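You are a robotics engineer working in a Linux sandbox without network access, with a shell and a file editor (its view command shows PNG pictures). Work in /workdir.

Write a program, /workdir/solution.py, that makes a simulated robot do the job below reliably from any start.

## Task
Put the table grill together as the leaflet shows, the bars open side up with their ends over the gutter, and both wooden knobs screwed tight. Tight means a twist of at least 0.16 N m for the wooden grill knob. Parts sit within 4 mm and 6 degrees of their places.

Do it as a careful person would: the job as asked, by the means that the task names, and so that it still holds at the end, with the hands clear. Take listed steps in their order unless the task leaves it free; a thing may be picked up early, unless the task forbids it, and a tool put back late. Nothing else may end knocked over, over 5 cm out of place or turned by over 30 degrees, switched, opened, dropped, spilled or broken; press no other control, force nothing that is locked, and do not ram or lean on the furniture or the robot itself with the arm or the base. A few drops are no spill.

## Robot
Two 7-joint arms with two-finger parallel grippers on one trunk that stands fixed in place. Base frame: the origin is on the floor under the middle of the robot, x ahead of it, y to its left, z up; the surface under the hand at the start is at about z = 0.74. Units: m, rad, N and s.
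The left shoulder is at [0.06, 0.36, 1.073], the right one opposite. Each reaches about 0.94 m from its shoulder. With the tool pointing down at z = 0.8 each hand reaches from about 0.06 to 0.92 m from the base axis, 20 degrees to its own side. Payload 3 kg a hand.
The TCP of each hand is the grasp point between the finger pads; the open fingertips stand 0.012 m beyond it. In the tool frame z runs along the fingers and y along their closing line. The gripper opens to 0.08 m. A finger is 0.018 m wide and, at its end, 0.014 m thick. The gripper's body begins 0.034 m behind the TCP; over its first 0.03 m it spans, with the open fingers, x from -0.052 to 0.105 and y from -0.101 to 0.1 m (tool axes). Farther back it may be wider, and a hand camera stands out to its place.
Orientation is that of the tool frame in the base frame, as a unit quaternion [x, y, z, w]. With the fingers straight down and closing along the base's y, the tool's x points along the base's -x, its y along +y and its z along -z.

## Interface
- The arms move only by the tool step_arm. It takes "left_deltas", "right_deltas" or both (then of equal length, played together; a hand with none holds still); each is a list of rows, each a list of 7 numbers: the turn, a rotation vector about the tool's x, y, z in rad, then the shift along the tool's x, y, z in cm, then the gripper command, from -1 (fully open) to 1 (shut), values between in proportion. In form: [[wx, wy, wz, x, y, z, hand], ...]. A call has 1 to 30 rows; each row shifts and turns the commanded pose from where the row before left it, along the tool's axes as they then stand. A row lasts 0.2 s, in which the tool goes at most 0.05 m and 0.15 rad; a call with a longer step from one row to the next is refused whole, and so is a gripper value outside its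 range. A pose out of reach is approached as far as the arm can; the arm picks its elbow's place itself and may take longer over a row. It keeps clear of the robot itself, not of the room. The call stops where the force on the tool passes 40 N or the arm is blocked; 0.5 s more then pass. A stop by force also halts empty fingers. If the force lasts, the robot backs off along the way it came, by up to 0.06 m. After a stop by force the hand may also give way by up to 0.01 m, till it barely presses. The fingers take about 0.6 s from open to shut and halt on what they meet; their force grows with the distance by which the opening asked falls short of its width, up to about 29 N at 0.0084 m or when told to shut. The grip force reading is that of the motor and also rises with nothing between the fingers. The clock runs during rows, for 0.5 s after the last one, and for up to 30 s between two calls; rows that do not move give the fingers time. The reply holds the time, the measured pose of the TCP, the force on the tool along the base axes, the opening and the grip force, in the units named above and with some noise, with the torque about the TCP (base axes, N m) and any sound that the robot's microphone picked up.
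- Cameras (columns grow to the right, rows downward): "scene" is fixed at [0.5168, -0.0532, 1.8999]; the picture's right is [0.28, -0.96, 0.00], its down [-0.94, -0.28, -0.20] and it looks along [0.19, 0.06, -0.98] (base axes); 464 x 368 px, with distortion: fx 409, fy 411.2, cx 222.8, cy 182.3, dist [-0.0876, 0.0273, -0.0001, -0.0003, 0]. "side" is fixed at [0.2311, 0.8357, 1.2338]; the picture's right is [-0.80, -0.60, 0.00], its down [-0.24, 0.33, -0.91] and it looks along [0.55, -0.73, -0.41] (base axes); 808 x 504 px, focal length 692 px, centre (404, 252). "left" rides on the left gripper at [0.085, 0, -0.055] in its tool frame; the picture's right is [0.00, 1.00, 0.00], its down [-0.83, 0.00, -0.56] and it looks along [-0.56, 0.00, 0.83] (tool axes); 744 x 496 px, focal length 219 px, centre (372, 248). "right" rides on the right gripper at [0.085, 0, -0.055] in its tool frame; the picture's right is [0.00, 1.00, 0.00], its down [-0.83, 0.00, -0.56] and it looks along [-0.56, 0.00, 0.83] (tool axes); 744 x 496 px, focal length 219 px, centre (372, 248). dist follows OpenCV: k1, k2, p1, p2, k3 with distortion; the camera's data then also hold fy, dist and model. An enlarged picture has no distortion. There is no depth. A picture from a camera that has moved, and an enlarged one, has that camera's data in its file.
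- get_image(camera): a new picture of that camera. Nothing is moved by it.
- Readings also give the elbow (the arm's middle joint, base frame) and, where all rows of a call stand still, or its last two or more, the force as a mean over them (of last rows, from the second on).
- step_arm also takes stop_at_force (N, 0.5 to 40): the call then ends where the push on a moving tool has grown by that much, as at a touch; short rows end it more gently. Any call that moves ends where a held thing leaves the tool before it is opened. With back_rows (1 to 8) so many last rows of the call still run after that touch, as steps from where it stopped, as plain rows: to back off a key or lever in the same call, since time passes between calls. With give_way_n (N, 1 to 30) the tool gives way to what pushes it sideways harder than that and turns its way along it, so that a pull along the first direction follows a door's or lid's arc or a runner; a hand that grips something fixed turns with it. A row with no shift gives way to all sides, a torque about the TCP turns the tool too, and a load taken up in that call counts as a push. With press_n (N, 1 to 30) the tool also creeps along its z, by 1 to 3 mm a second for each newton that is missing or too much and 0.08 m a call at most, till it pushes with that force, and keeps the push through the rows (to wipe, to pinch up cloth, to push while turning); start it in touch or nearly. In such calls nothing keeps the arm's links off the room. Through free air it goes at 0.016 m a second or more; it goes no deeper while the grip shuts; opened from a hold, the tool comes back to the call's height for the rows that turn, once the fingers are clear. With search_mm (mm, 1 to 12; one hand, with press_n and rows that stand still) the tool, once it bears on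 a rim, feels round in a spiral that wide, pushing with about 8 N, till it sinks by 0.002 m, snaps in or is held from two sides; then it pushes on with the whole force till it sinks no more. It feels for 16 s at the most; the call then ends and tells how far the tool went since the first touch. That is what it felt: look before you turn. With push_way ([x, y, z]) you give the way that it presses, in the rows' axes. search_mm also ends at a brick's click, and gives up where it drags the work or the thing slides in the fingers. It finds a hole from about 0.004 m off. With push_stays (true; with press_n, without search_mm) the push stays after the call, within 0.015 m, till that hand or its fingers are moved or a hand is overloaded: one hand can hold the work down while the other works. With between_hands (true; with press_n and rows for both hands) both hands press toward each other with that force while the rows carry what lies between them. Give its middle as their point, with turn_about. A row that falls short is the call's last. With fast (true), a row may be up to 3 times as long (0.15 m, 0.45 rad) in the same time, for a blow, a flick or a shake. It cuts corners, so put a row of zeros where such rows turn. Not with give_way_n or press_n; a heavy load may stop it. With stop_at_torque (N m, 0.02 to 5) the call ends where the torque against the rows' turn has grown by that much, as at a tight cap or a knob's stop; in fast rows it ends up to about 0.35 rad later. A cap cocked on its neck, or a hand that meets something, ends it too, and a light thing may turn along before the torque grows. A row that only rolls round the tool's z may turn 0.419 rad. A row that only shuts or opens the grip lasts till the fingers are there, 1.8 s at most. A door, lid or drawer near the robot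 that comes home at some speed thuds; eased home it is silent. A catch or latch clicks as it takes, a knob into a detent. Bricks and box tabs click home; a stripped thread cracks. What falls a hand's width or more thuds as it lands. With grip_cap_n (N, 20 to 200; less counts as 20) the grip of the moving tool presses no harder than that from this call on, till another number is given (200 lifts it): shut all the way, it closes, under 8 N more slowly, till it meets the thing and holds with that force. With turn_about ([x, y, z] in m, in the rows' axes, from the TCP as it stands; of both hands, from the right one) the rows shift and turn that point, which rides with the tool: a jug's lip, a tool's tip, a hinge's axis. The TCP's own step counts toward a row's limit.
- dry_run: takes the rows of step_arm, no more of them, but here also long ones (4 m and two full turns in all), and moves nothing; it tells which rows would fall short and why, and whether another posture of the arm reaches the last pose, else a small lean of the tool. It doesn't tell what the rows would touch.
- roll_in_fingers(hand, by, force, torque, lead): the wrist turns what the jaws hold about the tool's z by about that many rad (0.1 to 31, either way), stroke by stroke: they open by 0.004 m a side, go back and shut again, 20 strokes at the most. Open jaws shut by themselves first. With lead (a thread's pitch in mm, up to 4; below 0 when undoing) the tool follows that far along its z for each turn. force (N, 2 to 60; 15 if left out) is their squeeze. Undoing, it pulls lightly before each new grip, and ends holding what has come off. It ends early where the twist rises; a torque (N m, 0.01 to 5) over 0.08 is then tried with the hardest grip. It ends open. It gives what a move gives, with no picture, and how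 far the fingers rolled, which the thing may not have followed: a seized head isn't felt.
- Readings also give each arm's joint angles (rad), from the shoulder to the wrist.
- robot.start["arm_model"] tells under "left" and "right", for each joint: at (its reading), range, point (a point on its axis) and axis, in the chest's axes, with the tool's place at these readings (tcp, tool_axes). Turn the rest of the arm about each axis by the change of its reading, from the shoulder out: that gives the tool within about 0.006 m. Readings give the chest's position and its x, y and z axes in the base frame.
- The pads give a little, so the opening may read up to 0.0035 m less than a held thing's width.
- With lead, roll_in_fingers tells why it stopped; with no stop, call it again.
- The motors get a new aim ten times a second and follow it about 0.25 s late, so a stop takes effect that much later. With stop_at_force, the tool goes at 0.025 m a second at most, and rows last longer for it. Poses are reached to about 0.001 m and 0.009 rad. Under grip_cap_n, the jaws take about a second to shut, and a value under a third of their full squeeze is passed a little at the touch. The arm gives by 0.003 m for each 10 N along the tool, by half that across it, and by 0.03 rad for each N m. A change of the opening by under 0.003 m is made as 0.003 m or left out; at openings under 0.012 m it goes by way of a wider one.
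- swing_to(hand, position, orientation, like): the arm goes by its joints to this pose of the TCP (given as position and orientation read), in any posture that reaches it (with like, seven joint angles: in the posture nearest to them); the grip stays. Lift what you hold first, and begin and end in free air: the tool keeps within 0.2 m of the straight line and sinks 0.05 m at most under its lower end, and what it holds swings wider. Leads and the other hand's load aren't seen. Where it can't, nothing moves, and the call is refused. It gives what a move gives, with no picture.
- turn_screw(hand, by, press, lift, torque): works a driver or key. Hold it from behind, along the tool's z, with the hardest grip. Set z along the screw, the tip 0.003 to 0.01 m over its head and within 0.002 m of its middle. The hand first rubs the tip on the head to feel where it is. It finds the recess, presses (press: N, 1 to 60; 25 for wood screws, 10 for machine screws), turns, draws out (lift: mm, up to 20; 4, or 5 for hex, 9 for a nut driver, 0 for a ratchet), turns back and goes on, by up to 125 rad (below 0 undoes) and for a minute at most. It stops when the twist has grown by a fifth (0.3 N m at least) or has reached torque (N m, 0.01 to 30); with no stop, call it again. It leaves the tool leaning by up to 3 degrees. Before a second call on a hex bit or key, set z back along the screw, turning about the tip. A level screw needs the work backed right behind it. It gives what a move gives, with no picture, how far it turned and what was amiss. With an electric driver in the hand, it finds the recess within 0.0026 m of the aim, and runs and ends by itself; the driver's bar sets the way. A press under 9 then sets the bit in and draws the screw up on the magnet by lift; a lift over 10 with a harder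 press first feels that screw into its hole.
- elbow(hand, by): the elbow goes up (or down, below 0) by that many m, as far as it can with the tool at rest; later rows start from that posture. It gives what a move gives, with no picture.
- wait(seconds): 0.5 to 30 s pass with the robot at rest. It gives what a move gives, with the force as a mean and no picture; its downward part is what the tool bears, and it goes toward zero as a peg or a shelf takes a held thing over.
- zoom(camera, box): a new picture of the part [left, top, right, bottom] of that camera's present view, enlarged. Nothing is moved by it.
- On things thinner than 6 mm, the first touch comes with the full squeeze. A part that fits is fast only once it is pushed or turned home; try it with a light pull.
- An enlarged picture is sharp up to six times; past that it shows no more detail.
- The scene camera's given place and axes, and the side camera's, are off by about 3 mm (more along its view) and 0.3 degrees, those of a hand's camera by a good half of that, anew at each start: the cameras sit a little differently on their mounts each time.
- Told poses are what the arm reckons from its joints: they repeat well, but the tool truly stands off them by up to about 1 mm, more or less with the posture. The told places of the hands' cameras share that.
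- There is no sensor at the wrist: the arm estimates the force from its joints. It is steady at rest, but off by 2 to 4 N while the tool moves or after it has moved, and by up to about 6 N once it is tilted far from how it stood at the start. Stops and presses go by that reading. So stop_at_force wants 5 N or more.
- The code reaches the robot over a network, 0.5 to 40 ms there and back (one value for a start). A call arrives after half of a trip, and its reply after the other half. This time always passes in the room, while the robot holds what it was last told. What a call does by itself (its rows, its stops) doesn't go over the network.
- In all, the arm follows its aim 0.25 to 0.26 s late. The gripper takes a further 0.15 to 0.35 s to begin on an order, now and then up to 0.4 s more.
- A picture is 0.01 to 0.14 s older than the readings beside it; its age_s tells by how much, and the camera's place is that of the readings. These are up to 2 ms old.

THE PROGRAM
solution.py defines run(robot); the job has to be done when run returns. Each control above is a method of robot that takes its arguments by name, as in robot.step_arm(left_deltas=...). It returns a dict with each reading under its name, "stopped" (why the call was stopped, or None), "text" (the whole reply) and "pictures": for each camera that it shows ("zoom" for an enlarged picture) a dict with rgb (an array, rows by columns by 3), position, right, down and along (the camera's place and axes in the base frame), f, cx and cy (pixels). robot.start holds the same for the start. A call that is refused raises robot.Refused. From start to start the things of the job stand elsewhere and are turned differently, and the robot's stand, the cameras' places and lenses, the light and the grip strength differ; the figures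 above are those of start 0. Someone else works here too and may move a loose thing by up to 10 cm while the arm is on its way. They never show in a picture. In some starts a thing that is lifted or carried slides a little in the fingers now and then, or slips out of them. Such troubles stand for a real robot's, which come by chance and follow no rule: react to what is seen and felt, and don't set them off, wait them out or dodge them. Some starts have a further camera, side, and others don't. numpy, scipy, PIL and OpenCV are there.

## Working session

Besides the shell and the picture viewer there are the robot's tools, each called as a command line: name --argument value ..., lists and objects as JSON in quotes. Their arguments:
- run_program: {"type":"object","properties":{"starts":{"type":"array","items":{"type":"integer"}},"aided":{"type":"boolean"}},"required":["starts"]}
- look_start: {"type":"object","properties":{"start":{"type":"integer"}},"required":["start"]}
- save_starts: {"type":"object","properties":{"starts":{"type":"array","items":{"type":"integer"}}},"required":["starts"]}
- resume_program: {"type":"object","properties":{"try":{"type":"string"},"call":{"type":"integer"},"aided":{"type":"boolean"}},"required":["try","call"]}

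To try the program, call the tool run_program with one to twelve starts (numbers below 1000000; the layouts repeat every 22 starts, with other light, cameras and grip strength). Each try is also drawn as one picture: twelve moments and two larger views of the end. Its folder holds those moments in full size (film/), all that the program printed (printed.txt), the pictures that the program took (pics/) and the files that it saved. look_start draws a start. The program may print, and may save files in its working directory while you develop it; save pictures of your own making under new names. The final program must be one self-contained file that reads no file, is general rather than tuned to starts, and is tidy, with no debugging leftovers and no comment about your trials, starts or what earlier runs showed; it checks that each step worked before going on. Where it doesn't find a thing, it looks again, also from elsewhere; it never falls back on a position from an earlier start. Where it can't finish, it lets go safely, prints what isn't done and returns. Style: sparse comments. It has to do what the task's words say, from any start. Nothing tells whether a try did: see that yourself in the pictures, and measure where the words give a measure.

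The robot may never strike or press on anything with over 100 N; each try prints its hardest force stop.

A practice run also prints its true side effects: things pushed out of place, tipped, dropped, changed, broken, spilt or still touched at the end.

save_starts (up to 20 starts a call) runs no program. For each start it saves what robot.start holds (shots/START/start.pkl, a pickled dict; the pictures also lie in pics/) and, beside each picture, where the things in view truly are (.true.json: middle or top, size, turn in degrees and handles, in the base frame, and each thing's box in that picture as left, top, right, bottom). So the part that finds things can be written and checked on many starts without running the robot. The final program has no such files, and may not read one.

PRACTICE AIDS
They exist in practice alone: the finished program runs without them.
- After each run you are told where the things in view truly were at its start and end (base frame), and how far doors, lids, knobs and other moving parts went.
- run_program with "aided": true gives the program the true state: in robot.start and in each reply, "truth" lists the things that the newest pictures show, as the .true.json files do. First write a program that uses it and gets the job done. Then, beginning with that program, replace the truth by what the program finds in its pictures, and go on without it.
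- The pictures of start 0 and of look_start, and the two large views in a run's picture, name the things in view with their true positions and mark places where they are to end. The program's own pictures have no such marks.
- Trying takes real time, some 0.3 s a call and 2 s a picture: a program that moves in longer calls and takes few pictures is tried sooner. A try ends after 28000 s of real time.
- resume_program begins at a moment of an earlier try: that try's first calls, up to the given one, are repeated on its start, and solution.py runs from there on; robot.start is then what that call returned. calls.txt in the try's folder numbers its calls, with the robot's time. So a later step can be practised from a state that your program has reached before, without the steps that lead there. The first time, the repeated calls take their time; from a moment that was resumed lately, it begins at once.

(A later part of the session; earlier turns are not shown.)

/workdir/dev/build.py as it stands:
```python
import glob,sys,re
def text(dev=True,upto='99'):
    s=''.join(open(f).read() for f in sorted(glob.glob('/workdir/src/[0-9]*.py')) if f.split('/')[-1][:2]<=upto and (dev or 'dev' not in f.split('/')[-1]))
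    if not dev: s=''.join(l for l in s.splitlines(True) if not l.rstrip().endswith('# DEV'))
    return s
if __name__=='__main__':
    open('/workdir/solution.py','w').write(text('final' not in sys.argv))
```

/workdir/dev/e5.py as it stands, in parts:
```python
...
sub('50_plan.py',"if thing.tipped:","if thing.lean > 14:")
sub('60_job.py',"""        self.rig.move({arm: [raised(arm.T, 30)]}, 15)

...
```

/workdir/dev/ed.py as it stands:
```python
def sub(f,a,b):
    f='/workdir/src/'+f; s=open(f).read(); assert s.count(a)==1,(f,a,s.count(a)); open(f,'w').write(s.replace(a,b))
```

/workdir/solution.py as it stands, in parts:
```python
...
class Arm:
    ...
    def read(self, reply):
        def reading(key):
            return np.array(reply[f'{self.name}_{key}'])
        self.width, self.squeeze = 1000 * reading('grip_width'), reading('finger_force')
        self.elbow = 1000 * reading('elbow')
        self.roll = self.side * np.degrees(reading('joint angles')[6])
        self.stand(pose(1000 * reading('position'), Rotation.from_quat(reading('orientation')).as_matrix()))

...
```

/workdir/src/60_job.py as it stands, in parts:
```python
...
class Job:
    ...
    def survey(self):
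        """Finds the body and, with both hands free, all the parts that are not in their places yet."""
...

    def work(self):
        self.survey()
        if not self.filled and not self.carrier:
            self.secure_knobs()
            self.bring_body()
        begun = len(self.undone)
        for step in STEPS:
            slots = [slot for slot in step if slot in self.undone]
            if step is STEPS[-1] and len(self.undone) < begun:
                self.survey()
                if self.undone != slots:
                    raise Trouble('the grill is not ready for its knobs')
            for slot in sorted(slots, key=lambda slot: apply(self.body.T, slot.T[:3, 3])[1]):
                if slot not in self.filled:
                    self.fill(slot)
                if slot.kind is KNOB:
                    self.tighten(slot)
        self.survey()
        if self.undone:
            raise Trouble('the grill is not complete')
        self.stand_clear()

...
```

```bash
cd /workdir; cat src/50_plan.py; cat src/05_dev.py
```

```text
# ---------------------------------------------------------------- grasps and plans

class Grasp:
    """The tool's pose in a part's frame, what the jaws span there, and how much it is to be avoided.

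    gaps are the ways to come down on the part: the room left beside it for the one finger and the other.
    Shutting may turn the part, into the grasp that this one becomes or, where that is open, by an unknown roll.
    """

    def __init__(self, T, width, cost, gaps):
        self.T, self.width, self.cost, self.gaps = T, width, cost, gaps
        self.wide = width + 2 * max(map(min, gaps))
        self.release = max(12, width + 4)
        self.becomes, self.rolls, self.leeway = self, False, 0


AWKWARD = 25
SNUG = [(1.5, 1.5), (2.5, 2.5), (4, 4), (7, 7)]
LOPSIDED = SNUG + [pair[::way] for pair in ((1.5, 2.5), (1.5, 4.5), (2.5, 32.5)) for way in (1, -1)]


def grasps(kind, width, tip, cost=0, pitches=(0, 6, 12, 20, 28), side=LEVEL, gaps=SNUG):
    """Grasps from above with the fingertips at that point, once the part is turned by side."""
    found = []
    for flip, pitch, sign in itertools.product((0, 180), pitches, (-1, 1)):
        T = inv(side) @ tool_down(np.add(tip, (0, 0, pitch / 12)), flip, sign * pitch) @ shift(z=-12)
        if not any(np.allclose(twin @ T, grasp.T) for twin in kind.twins for grasp in found):
            found.append(Grasp(T, width, cost + pitch / 12, gaps))
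    return found


def pinches(kind, width, y, z, openings):
    """Grasps on an upright sheet of a long part: at its middle or, at need, off it."""
    gaps = [((opening - width) / 2,) * 2 for opening in openings]
    return grasps(kind, width, (0, y, z), gaps=gaps) + [
        grasp for x in (-42, 42) for grasp in grasps(kind, width, (x, y, z), 4, (0, 15), gaps=gaps)]


def righting(kind, width, y, z):
    """Pinches on the sheet of a part that leans over, which set it upright as they shut."""
    found = []
    for side in (turn('x', 25), turn('x', 45)):
        sheet = apply(side, box([0], (y - width / 2, y + width / 2), (z, kind.solid.high[2])))[:, 1]
        tip = np.array([0, sheet.mean(), bottom(kind.solid, side) + z - kind.solid.low[2]])
        for grasp in grasps(kind, np.ptp(sheet), tip, 2, (0, 12, 24), side, [(3, 3)]):
            grasp.becomes = Grasp(shift(*(0, y, z) - tip) @ side @ grasp.T, width, 0, [(3, 3)])
            grasp.becomes.leeway = 1.5
            found.append(grasp)
    return found


def across(kind, rolls, offsets):
    """Grasps over the whole width of a part that has rolled over, for passing it to the other hand."""
    found = []
    for side, x in itertools.product((turn('x', roll) for roll in rolls), offsets):
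        corners = apply(side, kind.solid.corners)
        low, high = corners.min(0), corners.max(0)
        tip = x, (low[1] + high[1]) / 2, max(low[2] + .5, high[2] - 18)
        found += grasps(kind, high[1] - low[1], tip, 4 + abs(x) / 40, (0, 20), side)
    for grasp in found:
        grasp.rolls, grasp.leeway = True, 5
    return found


def squaring(roll, depth):
    """Grasps on the top of a brick that has rolled so far; as they shut, the jaws turn it onto a face."""
    side, square = turn('x', roll), turn('x', 90 * (roll > 40))
    points, found = apply(side, BRICK.solid.points), []
    top = points[:, 2].max()
    span = points[points[:, 2] > top - depth - 1, 1]
    _, half_width, half_height = apply(square, BRICK.solid.corners).max(0)
    for x in (0, -38, 38):
        tip = x, (span.min() + span.max()) / 2, top - depth
        for grasp in grasps(BRICK, np.ptp(span), tip, 4 + (abs(x) + 60 - 3 * depth) / 40, (0, 20), side):
            held = inv(square) @ shift(0, -tip[1], top - half_height) @ side @ grasp.T
            grasp.becomes = Grasp(held, 2 * half_width, 0, SNUG)
            grasp.becomes.rolls, grasp.becomes.leeway = True, 6
            found.append(grasp)
    return found


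AXIAL = grasps(KNOB, 32, (0, 0, 2), 0, (0,), turn('y', -90))[0]
GRASPS = {
    BODY: [grasp for sign in (-1, 1) for side, tips in ((LEVEL, box(range(-105, 106, 35), [86.5], [53])),
                                                        (turn('z', 90), box((-42, 42), [141.5], [66])))
           for tip in tips for grasp in grasps(BODY, 3, tip * (1, sign, 1), 0, (0, 12, 24), side, [(8.5, 8.5)])]
    + [grasp for u in (-162, 162) for grasp in grasps(BODY, 40, (u, 0, 51), 2, (0, 12))],
    BRICK: [grasp for z, cost in ((-2.5, 0), (2, .5), (4.5, 2))
            for grasp in grasps(BRICK, 45, (0, 0, z), cost, gaps=LOPSIDED)]
    + grasps(BRICK, 45, (36, 0, -2.5), 15, (0, 14, 28), gaps=LOPSIDED),
    BEARER: pinches(BEARER, 4, 0, 2.5, (12, 18)),
    GUTTER: pinches(GUTTER, 2.4, 13.5, -2, (8, 12)),
    BAR: pinches(BAR, 2, 10.9, 1.6, (8,)),
    # A lying knob taken aslant from its head's side can be stood on its stud by the same hand.
    KNOB: ([Grasp(tool_down((12, 0, 2), 0, -pitch), 32, cost, SNUG) for pitch, cost in ((45, 0), (40, .3), (35, .6))]
           + grasps(KNOB, 24, (-17, 0, -12), 0, (0, 15)) + grasps(KNOB, 32, (11, 0, -12), 0, (0, 15))
           + grasps(KNOB, 52, (0, 0, -10), 2, (0,), turn('z', 90)) + [AXIAL]
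           + grasps(KNOB, 24, (0, 0, 8), 1, (0, 30), turn('y', 90))),
}
RESCUES = {
    BRICK: squaring(25, 26) + squaring(50, 23) + squaring(60, 20) + squaring(85, 18) + squaring(85, 12)
    + [grasp for yaw, width in ((0, 45), (90, 25))
       for grasp in grasps(BRICK, width, (0, 0, 31), 4, (0, 20), turn('z', yaw) @ turn('y', 90))],
    BEARER: righting(BEARER, 4, 0, 2.5) + across(BEARER, (70, 90, 110), (0, -42, 42)),
    GUTTER: righting(GUTTER, 2.4, 13.5, -2) + across(GUTTER, (70, 90, 110, 180), (0, -25, 25)),
    BAR: righting(BAR, 2, 10.9, 1.6) + across(BAR, range(60, 181, 20), (0, -35, 35)),
}


class Slot:
    """A part's place in the body's frame."""

    def __init__(self, kind, T):
        self.kind, self.T = kind, T
        # Where a wall is too near for the fingers, a brick is set on one edge and let go leaning.
        leans = (0, 5, -5, 8, -8, 11, -11) if kind is BRICK else (0,)
        edges = [shift(0, -22.5 * np.sign(lean), -12.5) for lean in leans]
        self.releases = [T @ edge @ turn('x', lean) @ inv(edge) for lean, edge in zip(leans, edges)]

        walls = box((.35 * T[0, 3], .83 * T[0, 3]) if kind is KNOB else (-145, 145), (-90, 90), (20, 82))
        self.surroundings = np.r_[apply(T, kind.solid.corners), apply(raised(T, 40), kind.solid.corners), walls]
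        self.slack = 11 if kind is KNOB else 4.5
        self.hops = [(0, 0)] + [(size * u, size * v) for size in (1, 1.8) for u, v in ((1, 0), (-1, 0), (0, 1), (0, -1))]

    def nearest(self, thing, body):
        """Of the part's like poses in this place, the one nearest to the thing's."""
        return min((self.T @ twin for twin in self.kind.twins), key=lambda T: gap(body.T @ T, thing.T)[1])

    def miss(self, thing, body):
        """How far, and by what angle, the thing is off this place."""
        between = inv(body.T @ self.nearest(thing, body)) @ thing.T
        if self.kind is KNOB:
            return norm(between[:3, 3]), np.degrees(np.arccos(min(1, between[0, 0])))
        step = step_between(LEVEL, between)
        # A bar's roll shows poorly, and its notches leave it none.
        return norm(step[:3]), np.degrees(norm(step[3:] * (.5 if self.kind is BAR else 1, 1, 1)))

    def offside(self, thing, body):
        """How far the ends of a part that is still held are from where they can drop into place."""
        ends = box((thing.solid.low[0], thing.solid.high[0]), [0], [0])
        off = apply(thing.T, ends) - apply(body.T @ self.nearest(thing, body), ends)
        return max(norm(off[:, :2], axis=1).max() - 1.5 - 2 * (self.kind is BRICK), off[:, 2].max() - self.slack,
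                   np.ptp(off[:, 2]) - 3 if self.kind is not KNOB else 0)

    def holds(self, thing, body):
        """Whether the part sits here; a knob need only be on its stud."""
        far, angle = self.miss(thing, body)
        return far < 12 and angle < 12 if self.kind is KNOB else far < 3.3 and angle < 4.8


STEPS = [
    [Slot(BRICK, shift(u, 0, 32.5) @ turn('z', 90)) for u in (-94.5, 94.5)],
    [Slot(BRICK, shift(u, 0, 32.5) @ turn('z', 90)) for u in (-31.5, 31.5)],
    [Slot(BEARER, shift(0, v, z)) for v, z in ((72, 77), (-72, 71))],
    [Slot(GUTTER, shift(0, -103.5, 57))],
    [Slot(BAR, shift(u, -6.4, 87.4) @ turn('z', 90) @ turn('y', -2.4)) for u in range(-105, 106, 42)],
    [Slot(KNOB, shift(u, 0, EAR_TOP + 26) @ turn('y', -90)) for u in (-STUD_U, STUD_U)],
]


def hand_room(T, opening, things, floor):
    """The clearance of the hand, and of the space that its jaws shut on, from the things, the floor and the table's back."""
    solid = hand_solid(opening)
    corners = apply(T, solid.corners)
    heights = corners[:, 2] - np.where(solid.corners[:, 2] > -10, floor - 1.5, TABLE + 18)
    back = TABLE_BACK + 10 + .4 * (corners[:, 2] - TABLE) - corners[:, 0]
    room = clearance(solid, T, things, min(6, heights.min(), back.min()))
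    return clearance(jaw_space(opening), T, things, room) if room > -.3 and opening > 20 else room


def tightness(room):
    return np.inf if room < -.3 else 3 / max(room, .7) - .5 + 4 * max(0, .7 - room)


def first(items):
    return items[0]


def pose_cost(arm, T):
    return arm.strain(T) + 6 * abs(T[2, 1]) if T[2, 2] < -.54 else np.inf


def take_cost(arm, thing, grasp, things, room, slack=0):
    """The cost of taking a thing so, and the tool's pose and opening to do it with."""
    best, base = (np.inf, None, None), pose_cost(arm, thing.T @ grasp.T) + grasp.cost
    if base < np.inf:
        others = [other for other in things if other is not thing]
        floor = bottom(thing.solid, thing.T)
        for a, b in grasp.gaps[::-1]:
            T, opening = thing.T @ grasp.T @ shift(y=(a - b) / 2), grasp.width + a + b
            cost = base + abs(a - b) / 40 + room.overhang(T) / (8 if thing.kind is BRICK else 80)
            cost += AWKWARD * room.obstructs(T, opening)
            if cost + tightness(min(a, b) + .5) < best[0]:
                cost += tightness(min(hand_room(T, opening, others, floor) + slack, min(a, b) + .5))
                best = min(best, (cost, T, opening), key=first)
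    return best


def give_cost(arm, slot, body, grasp, things, near=None):
    """The cost of leaving a part in that slot, and the tool's pose for it; one that is like near is preferred."""
    best = np.inf, None
    tools = [body.T @ release @ twin @ grasp.T for release in slot.releases for twin in slot.kind.twins]
    costs = [pose_cost(arm, T) + (0 if near is None else gap(near, T)[1] / 8) for T in tools]
    for cost, T in sorted(zip(costs, tools), key=first):
        for drop in (0, 1.5, 3):
            if cost + drop / 2 < best[0]:
                room = hand_room(raised(T, drop), grasp.release - 2, things, TABLE)
                best = min(best, (cost + drop / 2 + tightness(room), raised(T, drop)), key=first)
    return best


def way_out(thing, fixed):
    """The shift along its length that brings a part out from under those things; None if there is none."""
    def covered(T):
        for other in fixed:
            above, points = apply(inv(other.T), T[:3, 3] + 5000 * UP), apply(inv(other.T) @ T, thing.solid.points)
            under = points[other.solid.hides(above, points, -.3)]
            if len(under) and other.solid.distance(under).max() > 1.5:
                return True

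    along, room = thing.T[:3, 0], clearance(thing.solid, thing.T, fixed, 0)
    for length in sorted(range(-96, 97, 12), key=abs):
        move = along * (length + 8 * np.sign(length))
        if move[2] > -3 and not covered(shift(*along * length) @ thing.T):
            if all(clearance(thing.solid, shift(*share * move) @ thing.T, fixed) > room - 1 for share in (.5, 1)):
                return move


def meeting(tools, ceiling, body):
    """The cost and pose of a part in free air in which each arm reaches its tool pose in the part's frame."""
    left, right = (tools[arm][:3, 2] for arm in sorted(tools, key=lambda arm: -arm.side))
    level = pose(axes=Rotation.align_vectors([0, 1, 0], right - left)[0].as_matrix())
    options = []
    for yaw, lean, roll in itertools.product((0, -25, 25), (0, -25, 25), range(0, 360, 30)):
        R = turn('z', yaw) @ turn('x', lean) @ turn('y', roll) @ level
        if max((R @ T)[2, 2] for T in tools.values()) < .2:
            low = min(bottom(hand_solid(50), R @ T) for T in tools.values())
            for place in ((660, 250), (660, -250), (640, 180), (640, -180), (660, 0)):
                M = shift(*place, ceiling + 20 - low) @ R
                cost = sum(max(arm.strain(M @ T), arm.strain(M @ T @ shift(z=-70))) for arm, T in tools.items())
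                over = (abs(apply(inv(body.T), M[:3, 3])[:2]) < (200, 140)).all()
                options.append((cost + (M[2, 3] - TABLE) / 80 + over, M))
    return min(options + [(np.inf, None)], key=first)


class Route:
    """How a part gets into a slot: straight, or passed from hand to hand where its grasp won't do."""

    def __init__(self, job, slot):
        self.job, self.slot, self.kind, self.known = job, slot, slot.kind, {}

    def onward(self, arm, held, passes):
        """The cost from that hold on, and the other hand's (twin, grasp) if the part has to be passed."""
        if (arm, held, passes) not in self.known:
            if passes == 0:
                strays = self.job.strays(self.kind)
                others = [thing for thing in self.job.things if thing not in strays]
                step = give_cost(arm, self.slot, self.job.body, held, others)[0], None
            else:
                step = self.onward(arm, held, 0)
                step = step if step[0] < np.inf else self.passing(arm, held, passes)
            self.known[arm, held, passes] = step
        return self.known[arm, held, passes]

    def passing(self, arm, held, passes):
        other, options = self.job.rig.other(arm), []
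        for grasp in GRASPS[self.kind]:
            cost = self.onward(other, grasp, passes - 1)[0] + grasp.cost + 5
            for twin in self.kind.twins[::6 if self.kind is KNOB else 1]:
                T = twin @ grasp.T
                if cost < np.inf and T[:3, 2] @ held.T[:3, 2] < .4:
                    room = clearance(hand_solid(grasp.wide), T, [Hand(held.wide, held.T)], 12)
                    options.append((cost + tightness(room / 2 - 2) - .5 * T[:3, 2] @ held.T[:3, 2], twin, grasp))
        for cost, twin, grasp in sorted(options, key=first)[:4]:
            if cost < np.inf:
                cost += meeting({arm: held.T, other: twin @ grasp.T}, self.job.ceiling, self.job.body)[0]
            if cost < np.inf:
                return cost, (twin, grasp)
        return np.inf, None

    def takes(self, things):
        """Each way to take one of the things: (cost, arm, thing, twin, grasp)."""
        job = self.job
        things = [thing for thing in things if way_out(thing, job.assembly) is not None]
< truncated lines 287-315 >
...     break
            lying, others = thing.T, [other for other in job.things if other is not thing]
            move = length * turn('z', heading(lying[:3, 0]) + angle)[:3, 0]
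            way = [shift(*share * move) @ lying for share in (0, .25, .5, .75, 1)]
            rooms = [clearance(thing.solid, T, others, 3) for T in way]
            if bottom(thing.solid, lying) < TABLE + 4:
                rooms = [min(room, job.room.around(apply(T, thing.solid.spots)).min()) for room, T in zip(rooms, way)]
            if min(rooms) > rooms[0] - 1 and way[-1][0, 3] > min(lying[0, 3], job.room.front + 55):
                thing.T = way[-1]
                cost, thing.T = self.best_take([thing])[0] + 1 + length / 12, lying
                if cost < best[0]:
                    strain, arm, T = fingertip_on(job.rig.arms, thing, move, others, job.room)
                    best = min(best, (cost + strain / 10, (arm, T, move)), key=first)
        DEV.log('shove', limit, best[0], best[1] and (best[1][0].name, best[1][1][:3].T.ravel(), best[1][2]))  # DEV
        return best[1]

    def best_retreat(self, knob):
        """A take of a knob and a shift that brings it well back from its board's edge: (arm, twin, grasp, shift)."""
        job, lying = self.job, knob.T
        others = [other for other in job.things if other is not knob]

        def risk(move):
            midway, end = (clearance(knob.solid, shift(*share * move) @ lying, others, 30) for share in (.5, 1))
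            margins = np.array([job.room.brink(knob, move) - 18, end - 16, 2 * midway - 6])
            return np.exp(-margins / 7).sum() + norm(move) / 80

        takes = sorted(self.takes([knob]), key=first)
        for move in sorted(grid((-70, -70), (70, 70), 10, 0), key=risk)[:8]:
            for cost, arm, _, twin, grasp in takes:
                there = take_cost(arm, Thing(KNOB, shift(*move) @ lying @ twin), grasp, others, job.room)[0]
                if there < cost + 1 and move.any():
                    return arm, twin, grasp, move


def fingertip_on(arms, thing, move, others, room):
    """The cost, arm and tool pose for pressing on a thing, at its middle if that is in reach, to slide it by move."""
    points = apply(thing.T, np.r_[thing.solid.points, thing.solid.spots])
    top = points[norm(points[:, :2] - thing.place[:2], axis=1) < 15, 2].max()
    points, options = points[points[:, 2] > top - 1], []
    for arm, share in itertools.product(arms, (0, .5, .8)):
        near = points[np.argmin(norm(points - arm.shoulder, axis=1))]
        spot = (*thing.place[:2] + share * (near - thing.place)[:2], top)
        for yaw, pitch in itertools.product(range(0, 360, 30), (0, -15, 15, -30, 30, -40, 40, -50, 50)):
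            T = tool_down(spot, yaw, pitch) @ shift(-9 * np.sign(pitch), 0, -12)
            ends = T, shift(*move) @ T
            cost = 30 * share + abs(pitch) / 12 + max(pose_cost(arm, end) + room.overhang(end) / 8 for end in ends)
            if cost < np.inf:
                cost += tightness(min(hand_room(end, 2, others, TABLE) for end in ends))
            options.append((cost, arm, T))
    return min(options, key=first)


def resting_place(arm, things, room, shunned):
    """The tool's pose for setting its load down: where it was taken, or else on the nearest free spot."""
    load, spots = arm.load, grid((580, -560), (860, 560), 20, TABLE)
    spots = spots[room.around(spots) > 20]
    spots = spots[np.argsort(norm(spots - load.place, axis=1))]
    hanging = pose(axes=(tool_down((0, 0, 0)) @ arm.in_hand)[:3, :3])
    lies = [[rest @ twin for twin in load.kind.twins[::2]] for rest in load.kind.rests[:2]]
    lies.append([raised(hanging, -bottom(load.solid, hanging))])
    for choosy in (True, False):
        places = (shift(*spot) @ turn('z', yaw) @ lie
                  for alike in lies for spot, yaw, lie in itertools.product(spots, range(0, 360, 30), alike))
        for P in itertools.chain([load.origin], places):
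            T, back = P @ inv(arm.in_hand), P is load.origin
            if pose_cost(arm, T) > (6 if choosy else AWKWARD) or any(norm(T[:3, 3] - place) < 80 for place in shunned):
                continue
            bare = room.around(apply(P, load.solid.spots[:100])).min() > 8 and (room.admits(T) or not choosy)
            if ((back or bare) and clearance(load.solid, P, things, 25) > (-1.5 if back else 24 if choosy else 6)
                    and hand_room(T, arm.grasp.release, things, bottom(load.solid, P)) > -.3):
                return T
    raise Trouble(f'there is nowhere to put the {load.kind.name} down')


def footing(places, yaw, room, parts):
    """For the body at each of those places: how far its feet are from any edge, and it from any part."""
    axes = turn('z', yaw)[:3, :3]
    feet = room.around(places[:, None] + box((-128, 128), (-73, 73), [0]) @ axes.T).min(1) - 11
    points = np.vstack([apply(part.T, part.solid.points[::12]) for part in parts] + [np.zeros(3)])
    local = abs((points[None] - places[:, None]) @ axes)[..., :2]
    sizes = np.where(points[:, 2:] > TABLE + 42, (192, 123), (143, 88))
    return np.minimum(feet, (local - sizes).max(2).min(1))


def station(arms, body, room, parts):
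    """The pose of the body in which the hands reach all its places and it hinders the taking of no part."""
    left, right = arms
    points = np.vstack([apply(part.T, part.solid.points[::12]) for part in parts] + [np.zeros(3)])
    holds = {part: [T for twin in part.kind.twins for grasp in GRASPS[part.kind]
                    for T in [part.T @ twin @ grasp.T] if T[2, 2] < -.96][::2] for part in parts}

    def spare(arm, T, point, yaw=0, pitch=0):
        return arm.posture(tool_down(apply(T, np.array(point)), yaw, pitch))[0]

    def awkwardness(T):
        reach = [spare(left, T, (u, 0, 100), 0, 6) for u in (-110, 110)]
        reach += [max(spare(arm, T, (u, 0, 110)) for arm in arms) for u in (-STUD_U, STUD_U)]
        if any(part.kind in (BRICK, BEARER, GUTTER) for part in parts):
            reach += [spare(right, T, (0, v, 90), 90, pitch) for v, pitch in ((72, 0), (-72, 0), (-118, 12))]
            reach += [spare(right, T, (u, 0, 45), 0, 6) for u in (-110, 110)]
        stand = footing(T[None, :3, 3], heading(T[:3, 0]), room, parts)[0]
        ears = (abs(apply(inv(T), points)[:, :2]) - (192, 20)).max(1).min()
        way, angle = gap(body.T, T)
        return (np.exp((16 - min(reach)) / 8) + np.exp((16 - stand) / 8) + np.exp((12 - ears) / 8)
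                + way / 400 + angle / 150 + 1.5 * (T is not body.T))

    def hindrance(part, T):
        rooms = []
        for hold in holds[part]:
            rooms.append(clearance(hand_solid(30), hold, [Thing(BODY, T)], 10))
            if rooms[-1] == 10:
                break
        return min(4, np.exp((6 - max(rooms + [0])) / 3))

    poses = [shift(x, y, body.place[2]) @ turn('z', yaw)
             for x in range(610, 711, 10) for y in range(-160, 121, 10) for yaw in (-90, 90)
             if abs(wrap(yaw - heading(body.T[:3, 0]))) < 110]
    best = np.inf, body.T
    for cost, T in sorted(((awkwardness(T), T) for T in poses + [body.T]), key=first):
        if cost < best[0]:
            cost += sum(hindrance(part, T) - hindrance(part, shift(z=-1000)) for part in parts)
            best = min(best, (cost, T), key=first)
    return best[1]


def body_way(body, goal, room, parts):
    """Poses that slide the body to the goal, in each as near to it as there is room for."""
    yaw, angle = heading(body.T[:3, 0]), wrap(heading(goal[:3, 0]) - heading(body.T[:3, 0]))
    way, places = [body.T], grid((600, -200), (820, 200), 6, body.place[2])
    for turned in np.arange(0, angle, np.copysign(15, angle))[:-1]:
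        stand = np.minimum(*(footing(places, yaw + turned + a, room, parts) for a in (0, np.copysign(10, angle))))
        cost = np.exp((16 - stand) / 6) + norm(places - goal[:3, 3], axis=1) / 40
        way.append(shift(*places[np.argmin(cost + norm(places - way[-1][:3, 3], axis=1) / 100)]) @ turn('z', yaw + turned))
    return way + [goal]


def sampled(way, length, angle):
    """Poses along the way, at most that far apart, with its corners rounded and its ends eased."""
    steps = []
    for A, B in zip(way, way[1:]):
        count = int(np.divide(gap(A, B), (length, angle)).max()) + 1
        steps += [step_between(A, B) / count] * count
    window = np.hanning(int(12 / angle) + 3)[1:-1]
    steps = np.transpose([np.convolve(column, window / window.sum()) for column in np.transpose(steps)])
    return list(itertools.accumulate(steps, nudged, initial=way[0]))[1:]


def wall_grips(arms, way, things, misgiving):
    """A grasp on the body's walls for each hand, with which both can follow the way."""
    poses, options = way[:1] + sampled(way, 80, 30), []
    for arm in arms:
        options.append([])
        for grasp in GRASPS[BODY]:
            strains = [arm.strain(T @ grasp.T) for T in poses]
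            rolls = [arm.posture(T @ grasp.T)[2] for T in poses]
            if max(strains) < np.inf and abs(np.diff(rolls)).max() < 90:
                cost = max(strains) + grasp.cost + tightness(hand_room(way[0] @ grasp.T, grasp.wide, things, TABLE))
                options[-1].append((cost + misgiving(way[0] @ grasp.T), grasp))
    pairs = []
    for (a, left), (b, right) in itertools.product(*options):
        apart = norm(left.T[:3, 3] - right.T[:3, 3])
        abreast = min((T @ left.T)[1, 3] - (T @ right.T)[1, 3] for T in poses)
        offset = norm(left.T[:2, 3] + right.T[:2, 3]) / 2
        if apart > 150 and abreast > 60 and a + b < np.inf:
            pairs.append((a + b + offset / 60 + 150 / abreast, left, right))
    for _, left, right in sorted(pairs, key=first):
        if clearance(hand_solid(20), left.T, [Hand(20, right.T)], 40) > 35:
            return dict(zip(arms, (left, right)))
    return {}


class Hand:
    def __init__(self, opening, T):
        self.solid, self.T = hand_solid(opening), T


import time, pickle
np.set_printoptions(precision=1, suppress=True, linewidth=200)
class Dev:
    torques = []; truth = None; count = 0; guesses = []; t0 = time.process_time(); w0 = time.time(); quiet = False; now = 0; calls = 0
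    def log(self, *a):
        if not self.quiet:
            print('[%d %.0fs]' % (self.calls, self.now), *map(self.fmt, a), file=open('log.txt', 'a'))
    def fmt(self, x):
        if isinstance(x, (float, np.floating)) or isinstance(x, np.ndarray) and x.ndim == 0: return '%.2f' % x
        if isinstance(x, (list, tuple)): return '(' + ' '.join(map(self.fmt, x)) + ')'
        return str(x)
    def called(self, rig, control, arguments, reply):
        self.calls += 1
        self.now = reply.get('time_s', self.now)
        if reply.get('truth'):
            self.truth = reply['truth']
        extra = [l for l in reply['text'].split('\n') if l.strip() and not l.startswith(('left', 'right', 'chest', 'time', 'truth', 'stops so far'))]
        if control not in ('zoom', 'dry_run') and (extra or reply.get('stopped')):
            self.log('   !', control, (reply.get('stopped') or '').split(';')[0], '|', ' / '.join(e for e in extra if not e.startswith('stopped'))[:400])
    stress = 0; dropped = set()
    def drop(self, job, arm):
        key = len(job.undone)
        if key not in self.dropped and np.random.rand() < self.stress:
            self.dropped.add(key)
            job.rig.move({arm: [raised(arm.T, np.random.uniform(0, 15))]}, 15)
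            job.rig.grip({arm: max(arm.width + 4, 12)}); job.rig.grip({arm: 0})
            raise Trouble('DROP ' + arm.load.kind.name)
    late = 0; late_kinds = None; late_from = .2
    def drop_late(self, job, arm, goal):
        key = len(job.undone)
        if key not in self.dropped and arm.load.kind in (self.late_kinds or PARTS[:4]) and np.random.rand() < self.late:
            self.dropped.add(key)
            s = np.random.uniform(self.late_from, 1)
            path = arm.line(job.aloft(arm, arm.T), job.aloft(arm, goal))
            job.travel(arm, path[int(s * (len(path) - 1))])
            job.rig.grip({arm: max(arm.width + 4, 12)}); job.rig.grip({arm: 0})
            raise Trouble('DROP %s at %s' % (arm.load.kind.name, arm.load.place))
    def guess(self, g):
        self.guesses.append(g)
    def true_things(self):
        KN = {'body': BODY, 'brick': BRICK, 'bearer': BEARER, 'gutter': GUTTER, 'bar': BAR, 'knob': KNOB}
        out = []
        for t in self.truth or []:
            k = KN.get(t['name'].split()[-1])
            if not k: continue
            c = np.array(t['centre']) * 1000; y = t['yaw']
            if k is BODY: T = shift(c[0], c[1], 740) @ turn('z', y) @ shift(y=17.5)
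            elif k is KNOB: T = shift(*c) @ (turn('z', y + 180) @ turn('y', 90 - t['tilt']) if t['tilt'] > 45 else turn('y', -90))
            else: T = shift(*c) @ turn('z', y + (90 if k in (BAR, BRICK) else 0))
            out.append(Thing(k, T))
        return out
    def err(self, t):
        c = [u for u in self.true_things() if u.kind is t.kind]
        if not c: return ''
        u = min(c, key=lambda u: norm(u.place - t.place)); d = t.T[:3, 0] @ u.T[:3, 0]
        return 'err%s %.0f' % (t.place - u.place, np.degrees(np.arccos(np.clip(d if t.kind in (BODY, KNOB) else abs(d), -1, 1))))
    def off(self, t):
        c = [norm(u.place - t.place) for u in self.true_things() if u.kind is t.kind]
        return bool(c) and min(c) > 4
    def say(self, t):
        return '%s %s yaw %.1f pitch %.1f roll %.1f m %.2f %s' % (t.kind.name, t.place, heading(t.T[:3, 0]), np.degrees(np.arcsin(t.T[2, 0])), np.degrees(np.arctan2(t.T[2, 1], t.T[2, 2])), t.match, self.err(t))
    def draw(self, view, things, others=()):
        im = (255 * (view.rgb[..., ::-1] / 255.) ** .65).astype(np.uint8).copy()
        for k, t in enumerate(things):
            idx = view.visible(t, list(others) + list(things), most=1200)
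            for a, b in view.project(apply(t.T, t.solid.points[idx])):
                cv2.circle(im, (int(a * 16), int(b * 16)), 12, [(0, 255, 0), (255, 255, 0), (0, 255, 255), (255, 0, 255)][k % 4], -1, cv2.LINE_AA, 4)
        return im
    def show(self, tag, views, things, others=()):
        if self.quiet: return
        t = time.process_time()
        ims = [self.draw(v, things, others) for v in views]
        ims = [cv2.resize(i, None, fx=496 / i.shape[0], fy=496 / i.shape[0]) for i in ims]
        name = '%03d_%s' % (self.calls, tag)
        cv2.imwrite('d' + name + '.jpg', np.hstack(ims), [1, 85])
        pickle.dump(dict(views=[dict(png=cv2.imencode('.png', v.rgb)[1], T=v.T, focal=v.focal, centre=v.centre, doubt=v.doubt, cam=v.camera.name, white=v.camera.white,
                                     hands=[(('arm',) if s is FOREARM else s.key, T) for s, T in v.hands]) for v in views],
                         things=[(t.kind.name, t.T) for t in things], others=[(t.kind.name, t.T) for t in others if t not in things], truth=self.truth), open('d' + name + '.pkl', 'wb'))
DEV = Dev()
```

```bash
cd /workdir/dev && python3 - <<'E'
from ed import sub
sub('60_job.py','''    def work(self):
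        self.survey()
''','''    def work(self):
        self.survey()
        if self.lost and not self.carrier:
            self.survey()
''')
E
python3 build.py && echo "DEV.late, DEV.late_kinds, DEV.late_from = .45, [BAR], .45" >> ../solution.py; python3 -c "import ast;ast.parse(open('/workdir/solution.py').read())"
```

```text
(no output)
```

run_program --starts '[178,180,181,182]' --aided true

```text
start 178: the program ran to its end; ended at 2058 s after 1058 calls; force stops 0; side effects: none; picture: runs/050_start178/film.png
truly, at the start (base frame, m): table grill body middle [0.675, 0.076, 0.781], turned -90.0 degrees; grill bar middle [0.813, 0.535, 0.766], turned -89.0 degrees; grill bar middle [0.581, 0.536, 0.748], turned -178.0 degrees; grill bar middle [0.814, 0.459, 0.766], turned -89.0 degrees; grill bar middle [0.814, 0.421, 0.766], turned -89.0 degrees; grill bar middle [0.815, 0.383, 0.766], turned -89.0 degrees; grill bar middle [0.816, 0.345, 0.766], turned -89.0 degrees; notched bearer middle [0.75, -0.155, 0.766], turned 0.0 degrees; notched bearer middle [0.75, -0.192, 0.766], turned 0.0 degrees; grease gutter middle [0.75, -0.24, 0.762], turned 0.0 degrees; fire brick middle [0.678, -0.294, 0.763], turned -90.0 degrees; fire brick middle [0.678, -0.358, 0.763], turned -90.0 degrees; fire brick middle [0.822, -0.294, 0.763], turned -90.0 degrees; fire brick middle [0.822, -0.358, 0.763], turned -90.0 degrees; wooden grill knob middle [0.651, 0.52, 0.767], turned -25.0 degrees; wooden grill knob middle [0.648, 0.333, 0.767], turned 150.0 degrees
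truly, at the end (base frame, m): table grill body middle [0.614, 0.07, 0.781], turned -90.0 degrees; grill bar middle [0.624, 0.174, 0.828], turned 89.0 degrees; grill bar middle [0.624, 0.132, 0.828], turned 89.0 degrees; grill bar middle [0.624, 0.006, 0.828], turned -91.0 degrees; grill bar middle [0.624, 0.048, 0.828], turned -90.0 degrees; grill bar middle [0.625, 0.09, 0.828], turned -91.0 degrees; grill bar middle [0.625, -0.036, 0.828], turned -91.0 degrees; notched bearer middle [0.56, 0.07, 0.811], turned 90.0 degrees; notched bearer middle [0.704, 0.068, 0.817], turned 90.0 degrees; grease gutter middle [0.529, 0.07, 0.797], turned 90.0 degrees; fire brick middle [0.631, -0.024, 0.772], turned -90.0 degrees; fire brick middle [0.631, 0.037, 0.772], turned -90.0 degrees; fire brick middle [0.632, 0.165, 0.772], turned -90.0 degrees; fire brick middle [0.631, 0.101, 0.772], turned -90.0 degrees; wooden grill knob middle [0.632, 0.243, 0.828], turned 112.0 degrees; wooden grill knob middle [0.631, -0.103, 0.828], turned -134.0 degrees
Setback: DROP bar at [690.6  96.8 859.3]
Setback: DROP bar at [658.2  89.5 865.9]
Setback: DROP bar at [720.3 334.2 864.8]
Setback: the fingers did not get round the bar
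Setback: the fingers did not get round the bar
Setback: the fingers did not get round the bar

start 180: the program ran to its end; ended at 1797 s after 882 calls; force stops 0; side effects: none; picture: runs/050_start180/film.png
truly, at the start (base frame, m): table grill body middle [0.703, -0.124, 0.781], turned -90.0 degrees; grill bar middle [0.585, 0.327, 0.748], turned 170.0 degrees; grill bar middle [0.799, 0.294, 0.766], turned -89.0 degrees; grill bar middle [0.799, 0.256, 0.766], turned -89.0 degrees; grill bar middle [0.8, 0.218, 0.766], turned -89.0 degrees; grill bar middle [0.8, 0.18, 0.766], turned -89.0 degrees; grill bar middle [0.801, 0.142, 0.766], turned -89.0 degrees; notched bearer middle [0.75, -0.355, 0.766], turned 0.0 degrees; notched bearer middle [0.75, -0.392, 0.766], turned 0.0 degrees; grease gutter middle [0.75, -0.44, 0.762], turned 0.0 degrees; fire brick middle [0.678, -0.494, 0.763], turned -90.0 degrees; fire brick middle [0.678, -0.558, 0.763], turned -90.0 degrees; fire brick middle [0.822, -0.494, 0.763], turned -90.0 degrees; fire brick middle [0.822, -0.558, 0.763], turned -90.0 degrees; wooden grill knob middle [0.828, 0.345, 0.767], turned 79.0 degrees; wooden grill knob middle [0.659, 0.196, 0.767], turned -90.0 degrees
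truly, at the end (base frame, m): table grill body middle [0.614, -0.071, 0.781], turned -90.0 degrees; grill bar middle [0.624, 0.033, 0.828], turned 90.0 degrees; grill bar middle [0.623, -0.009, 0.828], turned 90.0 degrees; grill bar middle [0.624, -0.051, 0.828], turned 90.0 degrees; grill bar middle [0.623, -0.093, 0.828], turned 90.0 degrees; grill bar middle [0.624, -0.135, 0.828], turned 90.0 degrees; grill bar middle [0.623, -0.177, 0.828], turned -90.0 degrees; notched bearer middle [0.703, -0.072, 0.817], turned 90.0 degrees; notched bearer middle [0.558, -0.072, 0.811], turned 90.0 degrees; grease gutter middle [0.528, -0.071, 0.797], turned 90.0 degrees; fire brick middle [0.63, -0.164, 0.772], turned -90.0 degrees; fire brick middle [0.63, -0.104, 0.772], turned -90.0 degrees; fire brick middle [0.631, 0.025, 0.772], turned -90.0 degrees; fire brick middle [0.629, -0.04, 0.772], turned -90.0 degrees; wooden grill knob middle [0.631, 0.102, 0.828], turned 32.0 degrees; wooden grill knob middle [0.631, -0.244, 0.828], turned 76.0 degrees
Setback: stopped in row 14 (left hand): the held thing left the tool; the commanded pose is now the measured one
Setback: DROP bar at [695.1 -26.8 865.2]
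Setback: DROP bar at [631.  -83.6 865.7]
Setback: DROP bar at [638.8  12.9 865.1]
Setback: DROP bar at [625.1  35.  866.1]
Setback: the knob is not in the fingers as it should be

start 181: the program ran to its end; ended at 1911 s after 964 calls; force stops 0; side effects: none; picture: runs/050_start181/film.png
truly, at the start (base frame, m): table grill body middle [0.701, -0.061, 0.781], turned -82.0 degrees; grill bar middle [0.795, 0.38, 0.766], turned -90.0 degrees; grill bar middle [0.795, 0.342, 0.766], turned -90.0 degrees; grill bar middle [0.795, 0.304, 0.766], turned -90.0 degrees; grill bar middle [0.795, 0.266, 0.766], turned -90.0 degrees; grill bar middle [0.795, 0.228, 0.766], turned -90.0 degrees; grill bar middle [0.795, 0.19, 0.766], turned -90.0 degrees; notched bearer middle [0.75, -0.305, 0.766], turned 0.0 degrees; notched bearer middle [0.75, -0.342, 0.766], turned 0.0 degrees; grease gutter middle [0.75, -0.39, 0.762], turned 0.0 degrees; fire brick middle [0.678, -0.444, 0.763], turned -90.0 degrees; fire brick middle [0.678, -0.508, 0.763], turned -90.0 degrees; fire brick middle [0.822, -0.444, 0.763], turned -90.0 degrees; fire brick middle [0.822, -0.508, 0.763], turned -90.0 degrees; wooden grill knob middle [0.566, 0.329, 0.756], turned 3.0 degrees; wooden grill knob middle [0.647, 0.203, 0.767], turned -40.0 degrees
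truly, at the end (base frame, m): table grill body middle [0.605, -0.094, 0.781], turned -90.0 degrees; grill bar middle [0.617, -0.032, 0.828], turned -90.0 degrees; grill bar middle [0.616, -0.074, 0.828], turned 90.0 degrees; grill bar middle [0.617, 0.01, 0.828], turned -90.0 degrees; grill bar middle [0.616, -0.116, 0.828], turned 90.0 degrees; grill bar middle [0.617, -0.158, 0.828], turned 90.0 degrees; grill bar middle [0.614, -0.2, 0.828], turned -90.0 degrees; notched bearer middle [0.694, -0.096, 0.817], turned 90.0 degrees; notched bearer middle [0.55, -0.095, 0.811], turned 90.0 degrees; grease gutter middle [0.52, -0.093, 0.797], turned 90.0 degrees; fire brick middle [0.622, 0.002, 0.772], turned -90.0 degrees; fire brick middle [0.621, -0.127, 0.772], turned -90.0 degrees; fire brick middle [0.621, -0.187, 0.772], turned -90.0 degrees; fire brick middle [0.622, -0.063, 0.772], turned -90.0 degrees; wooden grill knob middle [0.623, 0.079, 0.828], turned 70.0 degrees; wooden grill knob middle [0.621, -0.267, 0.828], turned -150.0 degrees
Setback: DROP bar at [ 644.8 -137.4  863. ]
Setback: DROP bar at [645.4 -97.  866.1]
Setback: DROP bar at [723.3 130.9 863.3]
Setback: the bar is not in the fingers as it should be
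Setback: DROP bar at [658.8 178.8 866. ]
Setback: no bar can be taken

start 182: the program ran to its end; ended at 5193 s after 1827 calls; force stops 0; side effects: none; picture: runs/050_start182/film.png
truly, at the start (base frame, m): table grill body middle [0.721, 0.084, 0.781], turned -91.0 degrees; grill bar middle [0.769, 0.534, 0.766], turned -90.0 degrees; grill bar middle [0.769, 0.496, 0.766], turned -90.0 degrees; grill bar middle [0.769, 0.458, 0.766], turned -90.0 degrees; grill bar middle [0.769, 0.42, 0.766], turned -90.0 degrees; grill bar middle [0.769, 0.382, 0.766], turned -90.0 degrees; grill bar middle [0.769, 0.344, 0.766], turned -90.0 degrees; notched bearer middle [0.75, -0.155, 0.766], turned 0.0 degrees; notched bearer middle [0.75, -0.192, 0.766], turned 0.0 degrees; grease gutter middle [0.75, -0.24, 0.762], turned 0.0 degrees; fire brick middle [0.678, -0.294, 0.763], turned -90.0 degrees; fire brick middle [0.678, -0.358, 0.763], turned -90.0 degrees; fire brick middle [0.822, -0.294, 0.763], turned -90.0 degrees; fire brick middle [0.822, -0.358, 0.763], turned -90.0 degrees; wooden grill knob middle [0.624, 0.546, 0.767], turned -115.0 degrees; wooden grill knob middle [0.614, 0.347, 0.767], turned -36.0 degrees
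truly, at the end (base frame, m): table grill body middle [0.616, 0.07, 0.781], turned -90.0 degrees; grill bar middle [0.626, 0.091, 0.828], turned -90.0 degrees; grill bar middle [0.626, 0.133, 0.828], turned -90.0 degrees; grill bar middle [0.626, 0.049, 0.828], turned 90.0 degrees; grill bar middle [0.627, 0.007, 0.828], turned 90.0 degrees; grill bar middle [0.627, 0.175, 0.828], turned -90.0 degrees; grill bar middle [0.625, -0.035, 0.828], turned -90.0 degrees; notched bearer middle [0.561, 0.07, 0.811], turned 90.0 degrees; notched bearer middle [0.705, 0.069, 0.817], turned 90.0 degrees; grease gutter middle [0.53, 0.072, 0.797], turned 90.0 degrees; fire brick middle [0.633, 0.166, 0.772], turned -90.0 degrees; fire brick middle [0.633, 0.037, 0.772], turned -90.0 degrees; fire brick middle [0.632, -0.026, 0.772], turned -90.0 degrees; fire brick middle [0.633, 0.101, 0.772], turned -90.0 degrees; wooden grill knob middle [0.633, -0.103, 0.828], turned -166.0 degrees; wooden grill knob middle [0.633, 0.243, 0.828], turned 129.0 degrees
Setback: DROP bar at [705.1 174.5 858.2]
Setback: DROP bar at [691.5 153.2 866. ]
Setback: DROP bar at [629.9  95.1 863.8]
Setback: no bar can be taken
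Setback: the bar has not settled in its place
Setback: the fingers did not get round the bar
Setback: DROP bar at [626.3 133.2 865.9]
Setback: no bar is in sight
Setback: no bar is in sight
a bar has left its place
Setback: the grill is not complete
Setback: DROP bar at [615.7 134.1 880.5]
```

```bash
cd /workdir/dev && python3 build.py final && cd .. && cp solution.py out/final_051.py && rm -rf out/src_051 && cp -r src out/src_051 && python3 - <<'E'
import ast,re
s=open('/workdir/solution.py').read(); ast.parse(s)
L=s.split('\n'); print(len(L), max(map(len,L)), [i+1 for i,l in enumerate(L) if len(l)>125])
print([l for l in L if re.search(r'DEV|truth|pickle|imwrite|open\(|start \d|trial',l)])
E
python3 -m pyflakes solution.py 2>&1 | head; grep -n "^\s*#" solution.py | head -60
```

```text
2274 125 []
[]
python3.13: No module named pyflakes
23:# ---------------------------------------------------------------- poses
88:# ---------------------------------------------------------------- shapes
128:        # An edge that is buried, or lies flat in the union's surface, is no edge.
304:# ---------------------------------------------------------------- pictures and model fitting
310:    # What is left of the gradient after blurring is shade, not an edge.
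658:                # The template was made for the cell's middle; undo the parallax of being off it.
687:# ---------------------------------------------------------------- arms and cameras
949:# ---------------------------------------------------------------- what lies where
1009:    # Only now do all the views agree well enough to tell on which side the dark brackets are.
1020:    # Long parts that lie in line, one over the other, are one and the same seen twice.
1039:            # One view shows neither how high a long part lies nor how it slants.
1096:    # For each round: how many ways of lying are tried, how tilted a part may be, and how high it lies.
1132:        # A bearer looks much the same a notch farther on, and a knob end for end.
1259:# ---------------------------------------------------------------- grasps and plans
1352:    # A lying knob taken aslant from its head's side can be stood on its stud by the same hand.
1373:        # Where a wall is too near for the fingers, a brick is set on one edge and let go leaning.
1393:        # A bar's roll shows poorly, and its notches leave it none.
1746:# ---------------------------------------------------------------- the job
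1790:    # Moving about
1842:    # Looking
1950:    # Handling
1963:        # These count only for as long as the body stays where it is.
2157:        # The knob slips in the fingers at a twist that goes with their strength.
2174:    # The steps
```

```bash
cd /workdir/runs; for d in 050_*; do echo $d $(ls -l --time-style=+%H:%M $d/log.txt $d/film.png | awk '{print $6}'); done; grep -n "TROUBLE\|shove \|== fill" 050_start182/log.txt | cut -c1-150 | tail -60
```

```text
050_start178 00:00 08:13
050_start180 00:00 08:06
050_start181 00:00 08:09
050_start182 00:00 09:41
16:[51 80s] == fill brick [94.5  0.  32.5]
32:[79 121s] == fill brick [-94.5   0.   32.5]
47:[103 153s] == fill brick [31.5  0.  32.5]
62:[128 185s] == fill brick [-31.5   0.   32.5]
77:[153 218s] == fill bearer [ 0. 72. 77.]
92:[177 247s] == fill bearer [  0. -72.  71.]
107:[201 277s] == fill gutter [   0.  -103.5   57. ]
122:[226 310s] == fill bar [105.   -6.4  87.4]
131:[244 337s] !!!!!!!! TROUBLE DROP bar at [705.1 174.5 858.2]
144:[276 364s] == fill bar [105.   -6.4  87.4]
160:[302 419s] == fill bar [63.  -6.4 87.4]
167:[315 442s] !!!!!!!! TROUBLE DROP bar at [691.5 153.2 866. ]
206:[422 696s] == fill bar [63.  -6.4 87.4]
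222:[452 903s] == fill bar [21.  -6.4 87.4]
237:[479 943s] == fill bar [-21.   -6.4  87.4]
244:[493 970s] !!!!!!!! TROUBLE DROP bar at [629.9  95.1 863.8]
286:[596 1241s] == fill bar [-21.   -6.4  87.4]
302:[622 1405s] == fill bar [-63.   -6.4  87.4]
303:[622 1405s] shove inf inf None
304:[622 1405s] !!!!!!!! TROUBLE no bar can be taken
357:[744 1690s] == fill bar [-63.   -6.4  87.4]
374:[770 1935s] !!!!!!!! TROUBLE the bar has not settled in its place
423:[884 2176s] == fill bar [-63.   -6.4  87.4]
430:[894 2386s] !!!!!!!! TROUBLE the fingers did not get round the bar
477:[1005 2606s] == fill bar [-63.   -6.4  87.4]
485:[1021 2827s] !!!!!!!! TROUBLE DROP bar at [626.3 133.2 865.9]
536:[1140 3094s] == fill bar [-63.   -6.4  87.4]
558:[1172 3348s] == fill bar [-105.    -6.4   87.4]
559:[1172 3348s] !!!!!!!! TROUBLE no bar is in sight
606:[1278 3549s] == fill bar [-105.    -6.4   87.4]
607:[1278 3549s] !!!!!!!! TROUBLE no bar is in sight
655:[1386 3900s] == fill bar [-105.    -6.4   87.4]
656:[1386 3900s] shove inf 11.49 (left [  0.    1.    0.3   1.   -0.    0.    0.    0.3  -1.  679.1 156.9 845.5] [-33.5  10.    0. ])
670:[1421 4108s] !!!!!!!! TROUBLE review bar [619.5 131.9 827.8] yaw -0.8 pitch 2.7 roll -2.4 m 0.48 err[-0.5 -0.1 -0.2] 3
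719:[1493 4349s] == fill knob [173.   0.  88.]
752:[1553 4597s] == fill knob [-173.    0.   88.]
799:[1639 4842s] !!!!!!!! TROUBLE the grill is not complete
815:[1674 4915s] == fill bar [-63.   -6.4  87.4]
823:[1691 4973s] !!!!!!!! TROUBLE DROP bar at [615.7 134.1 880.5]
844:[1737 4999s] == fill bar [-63.   -6.4  87.4]
```

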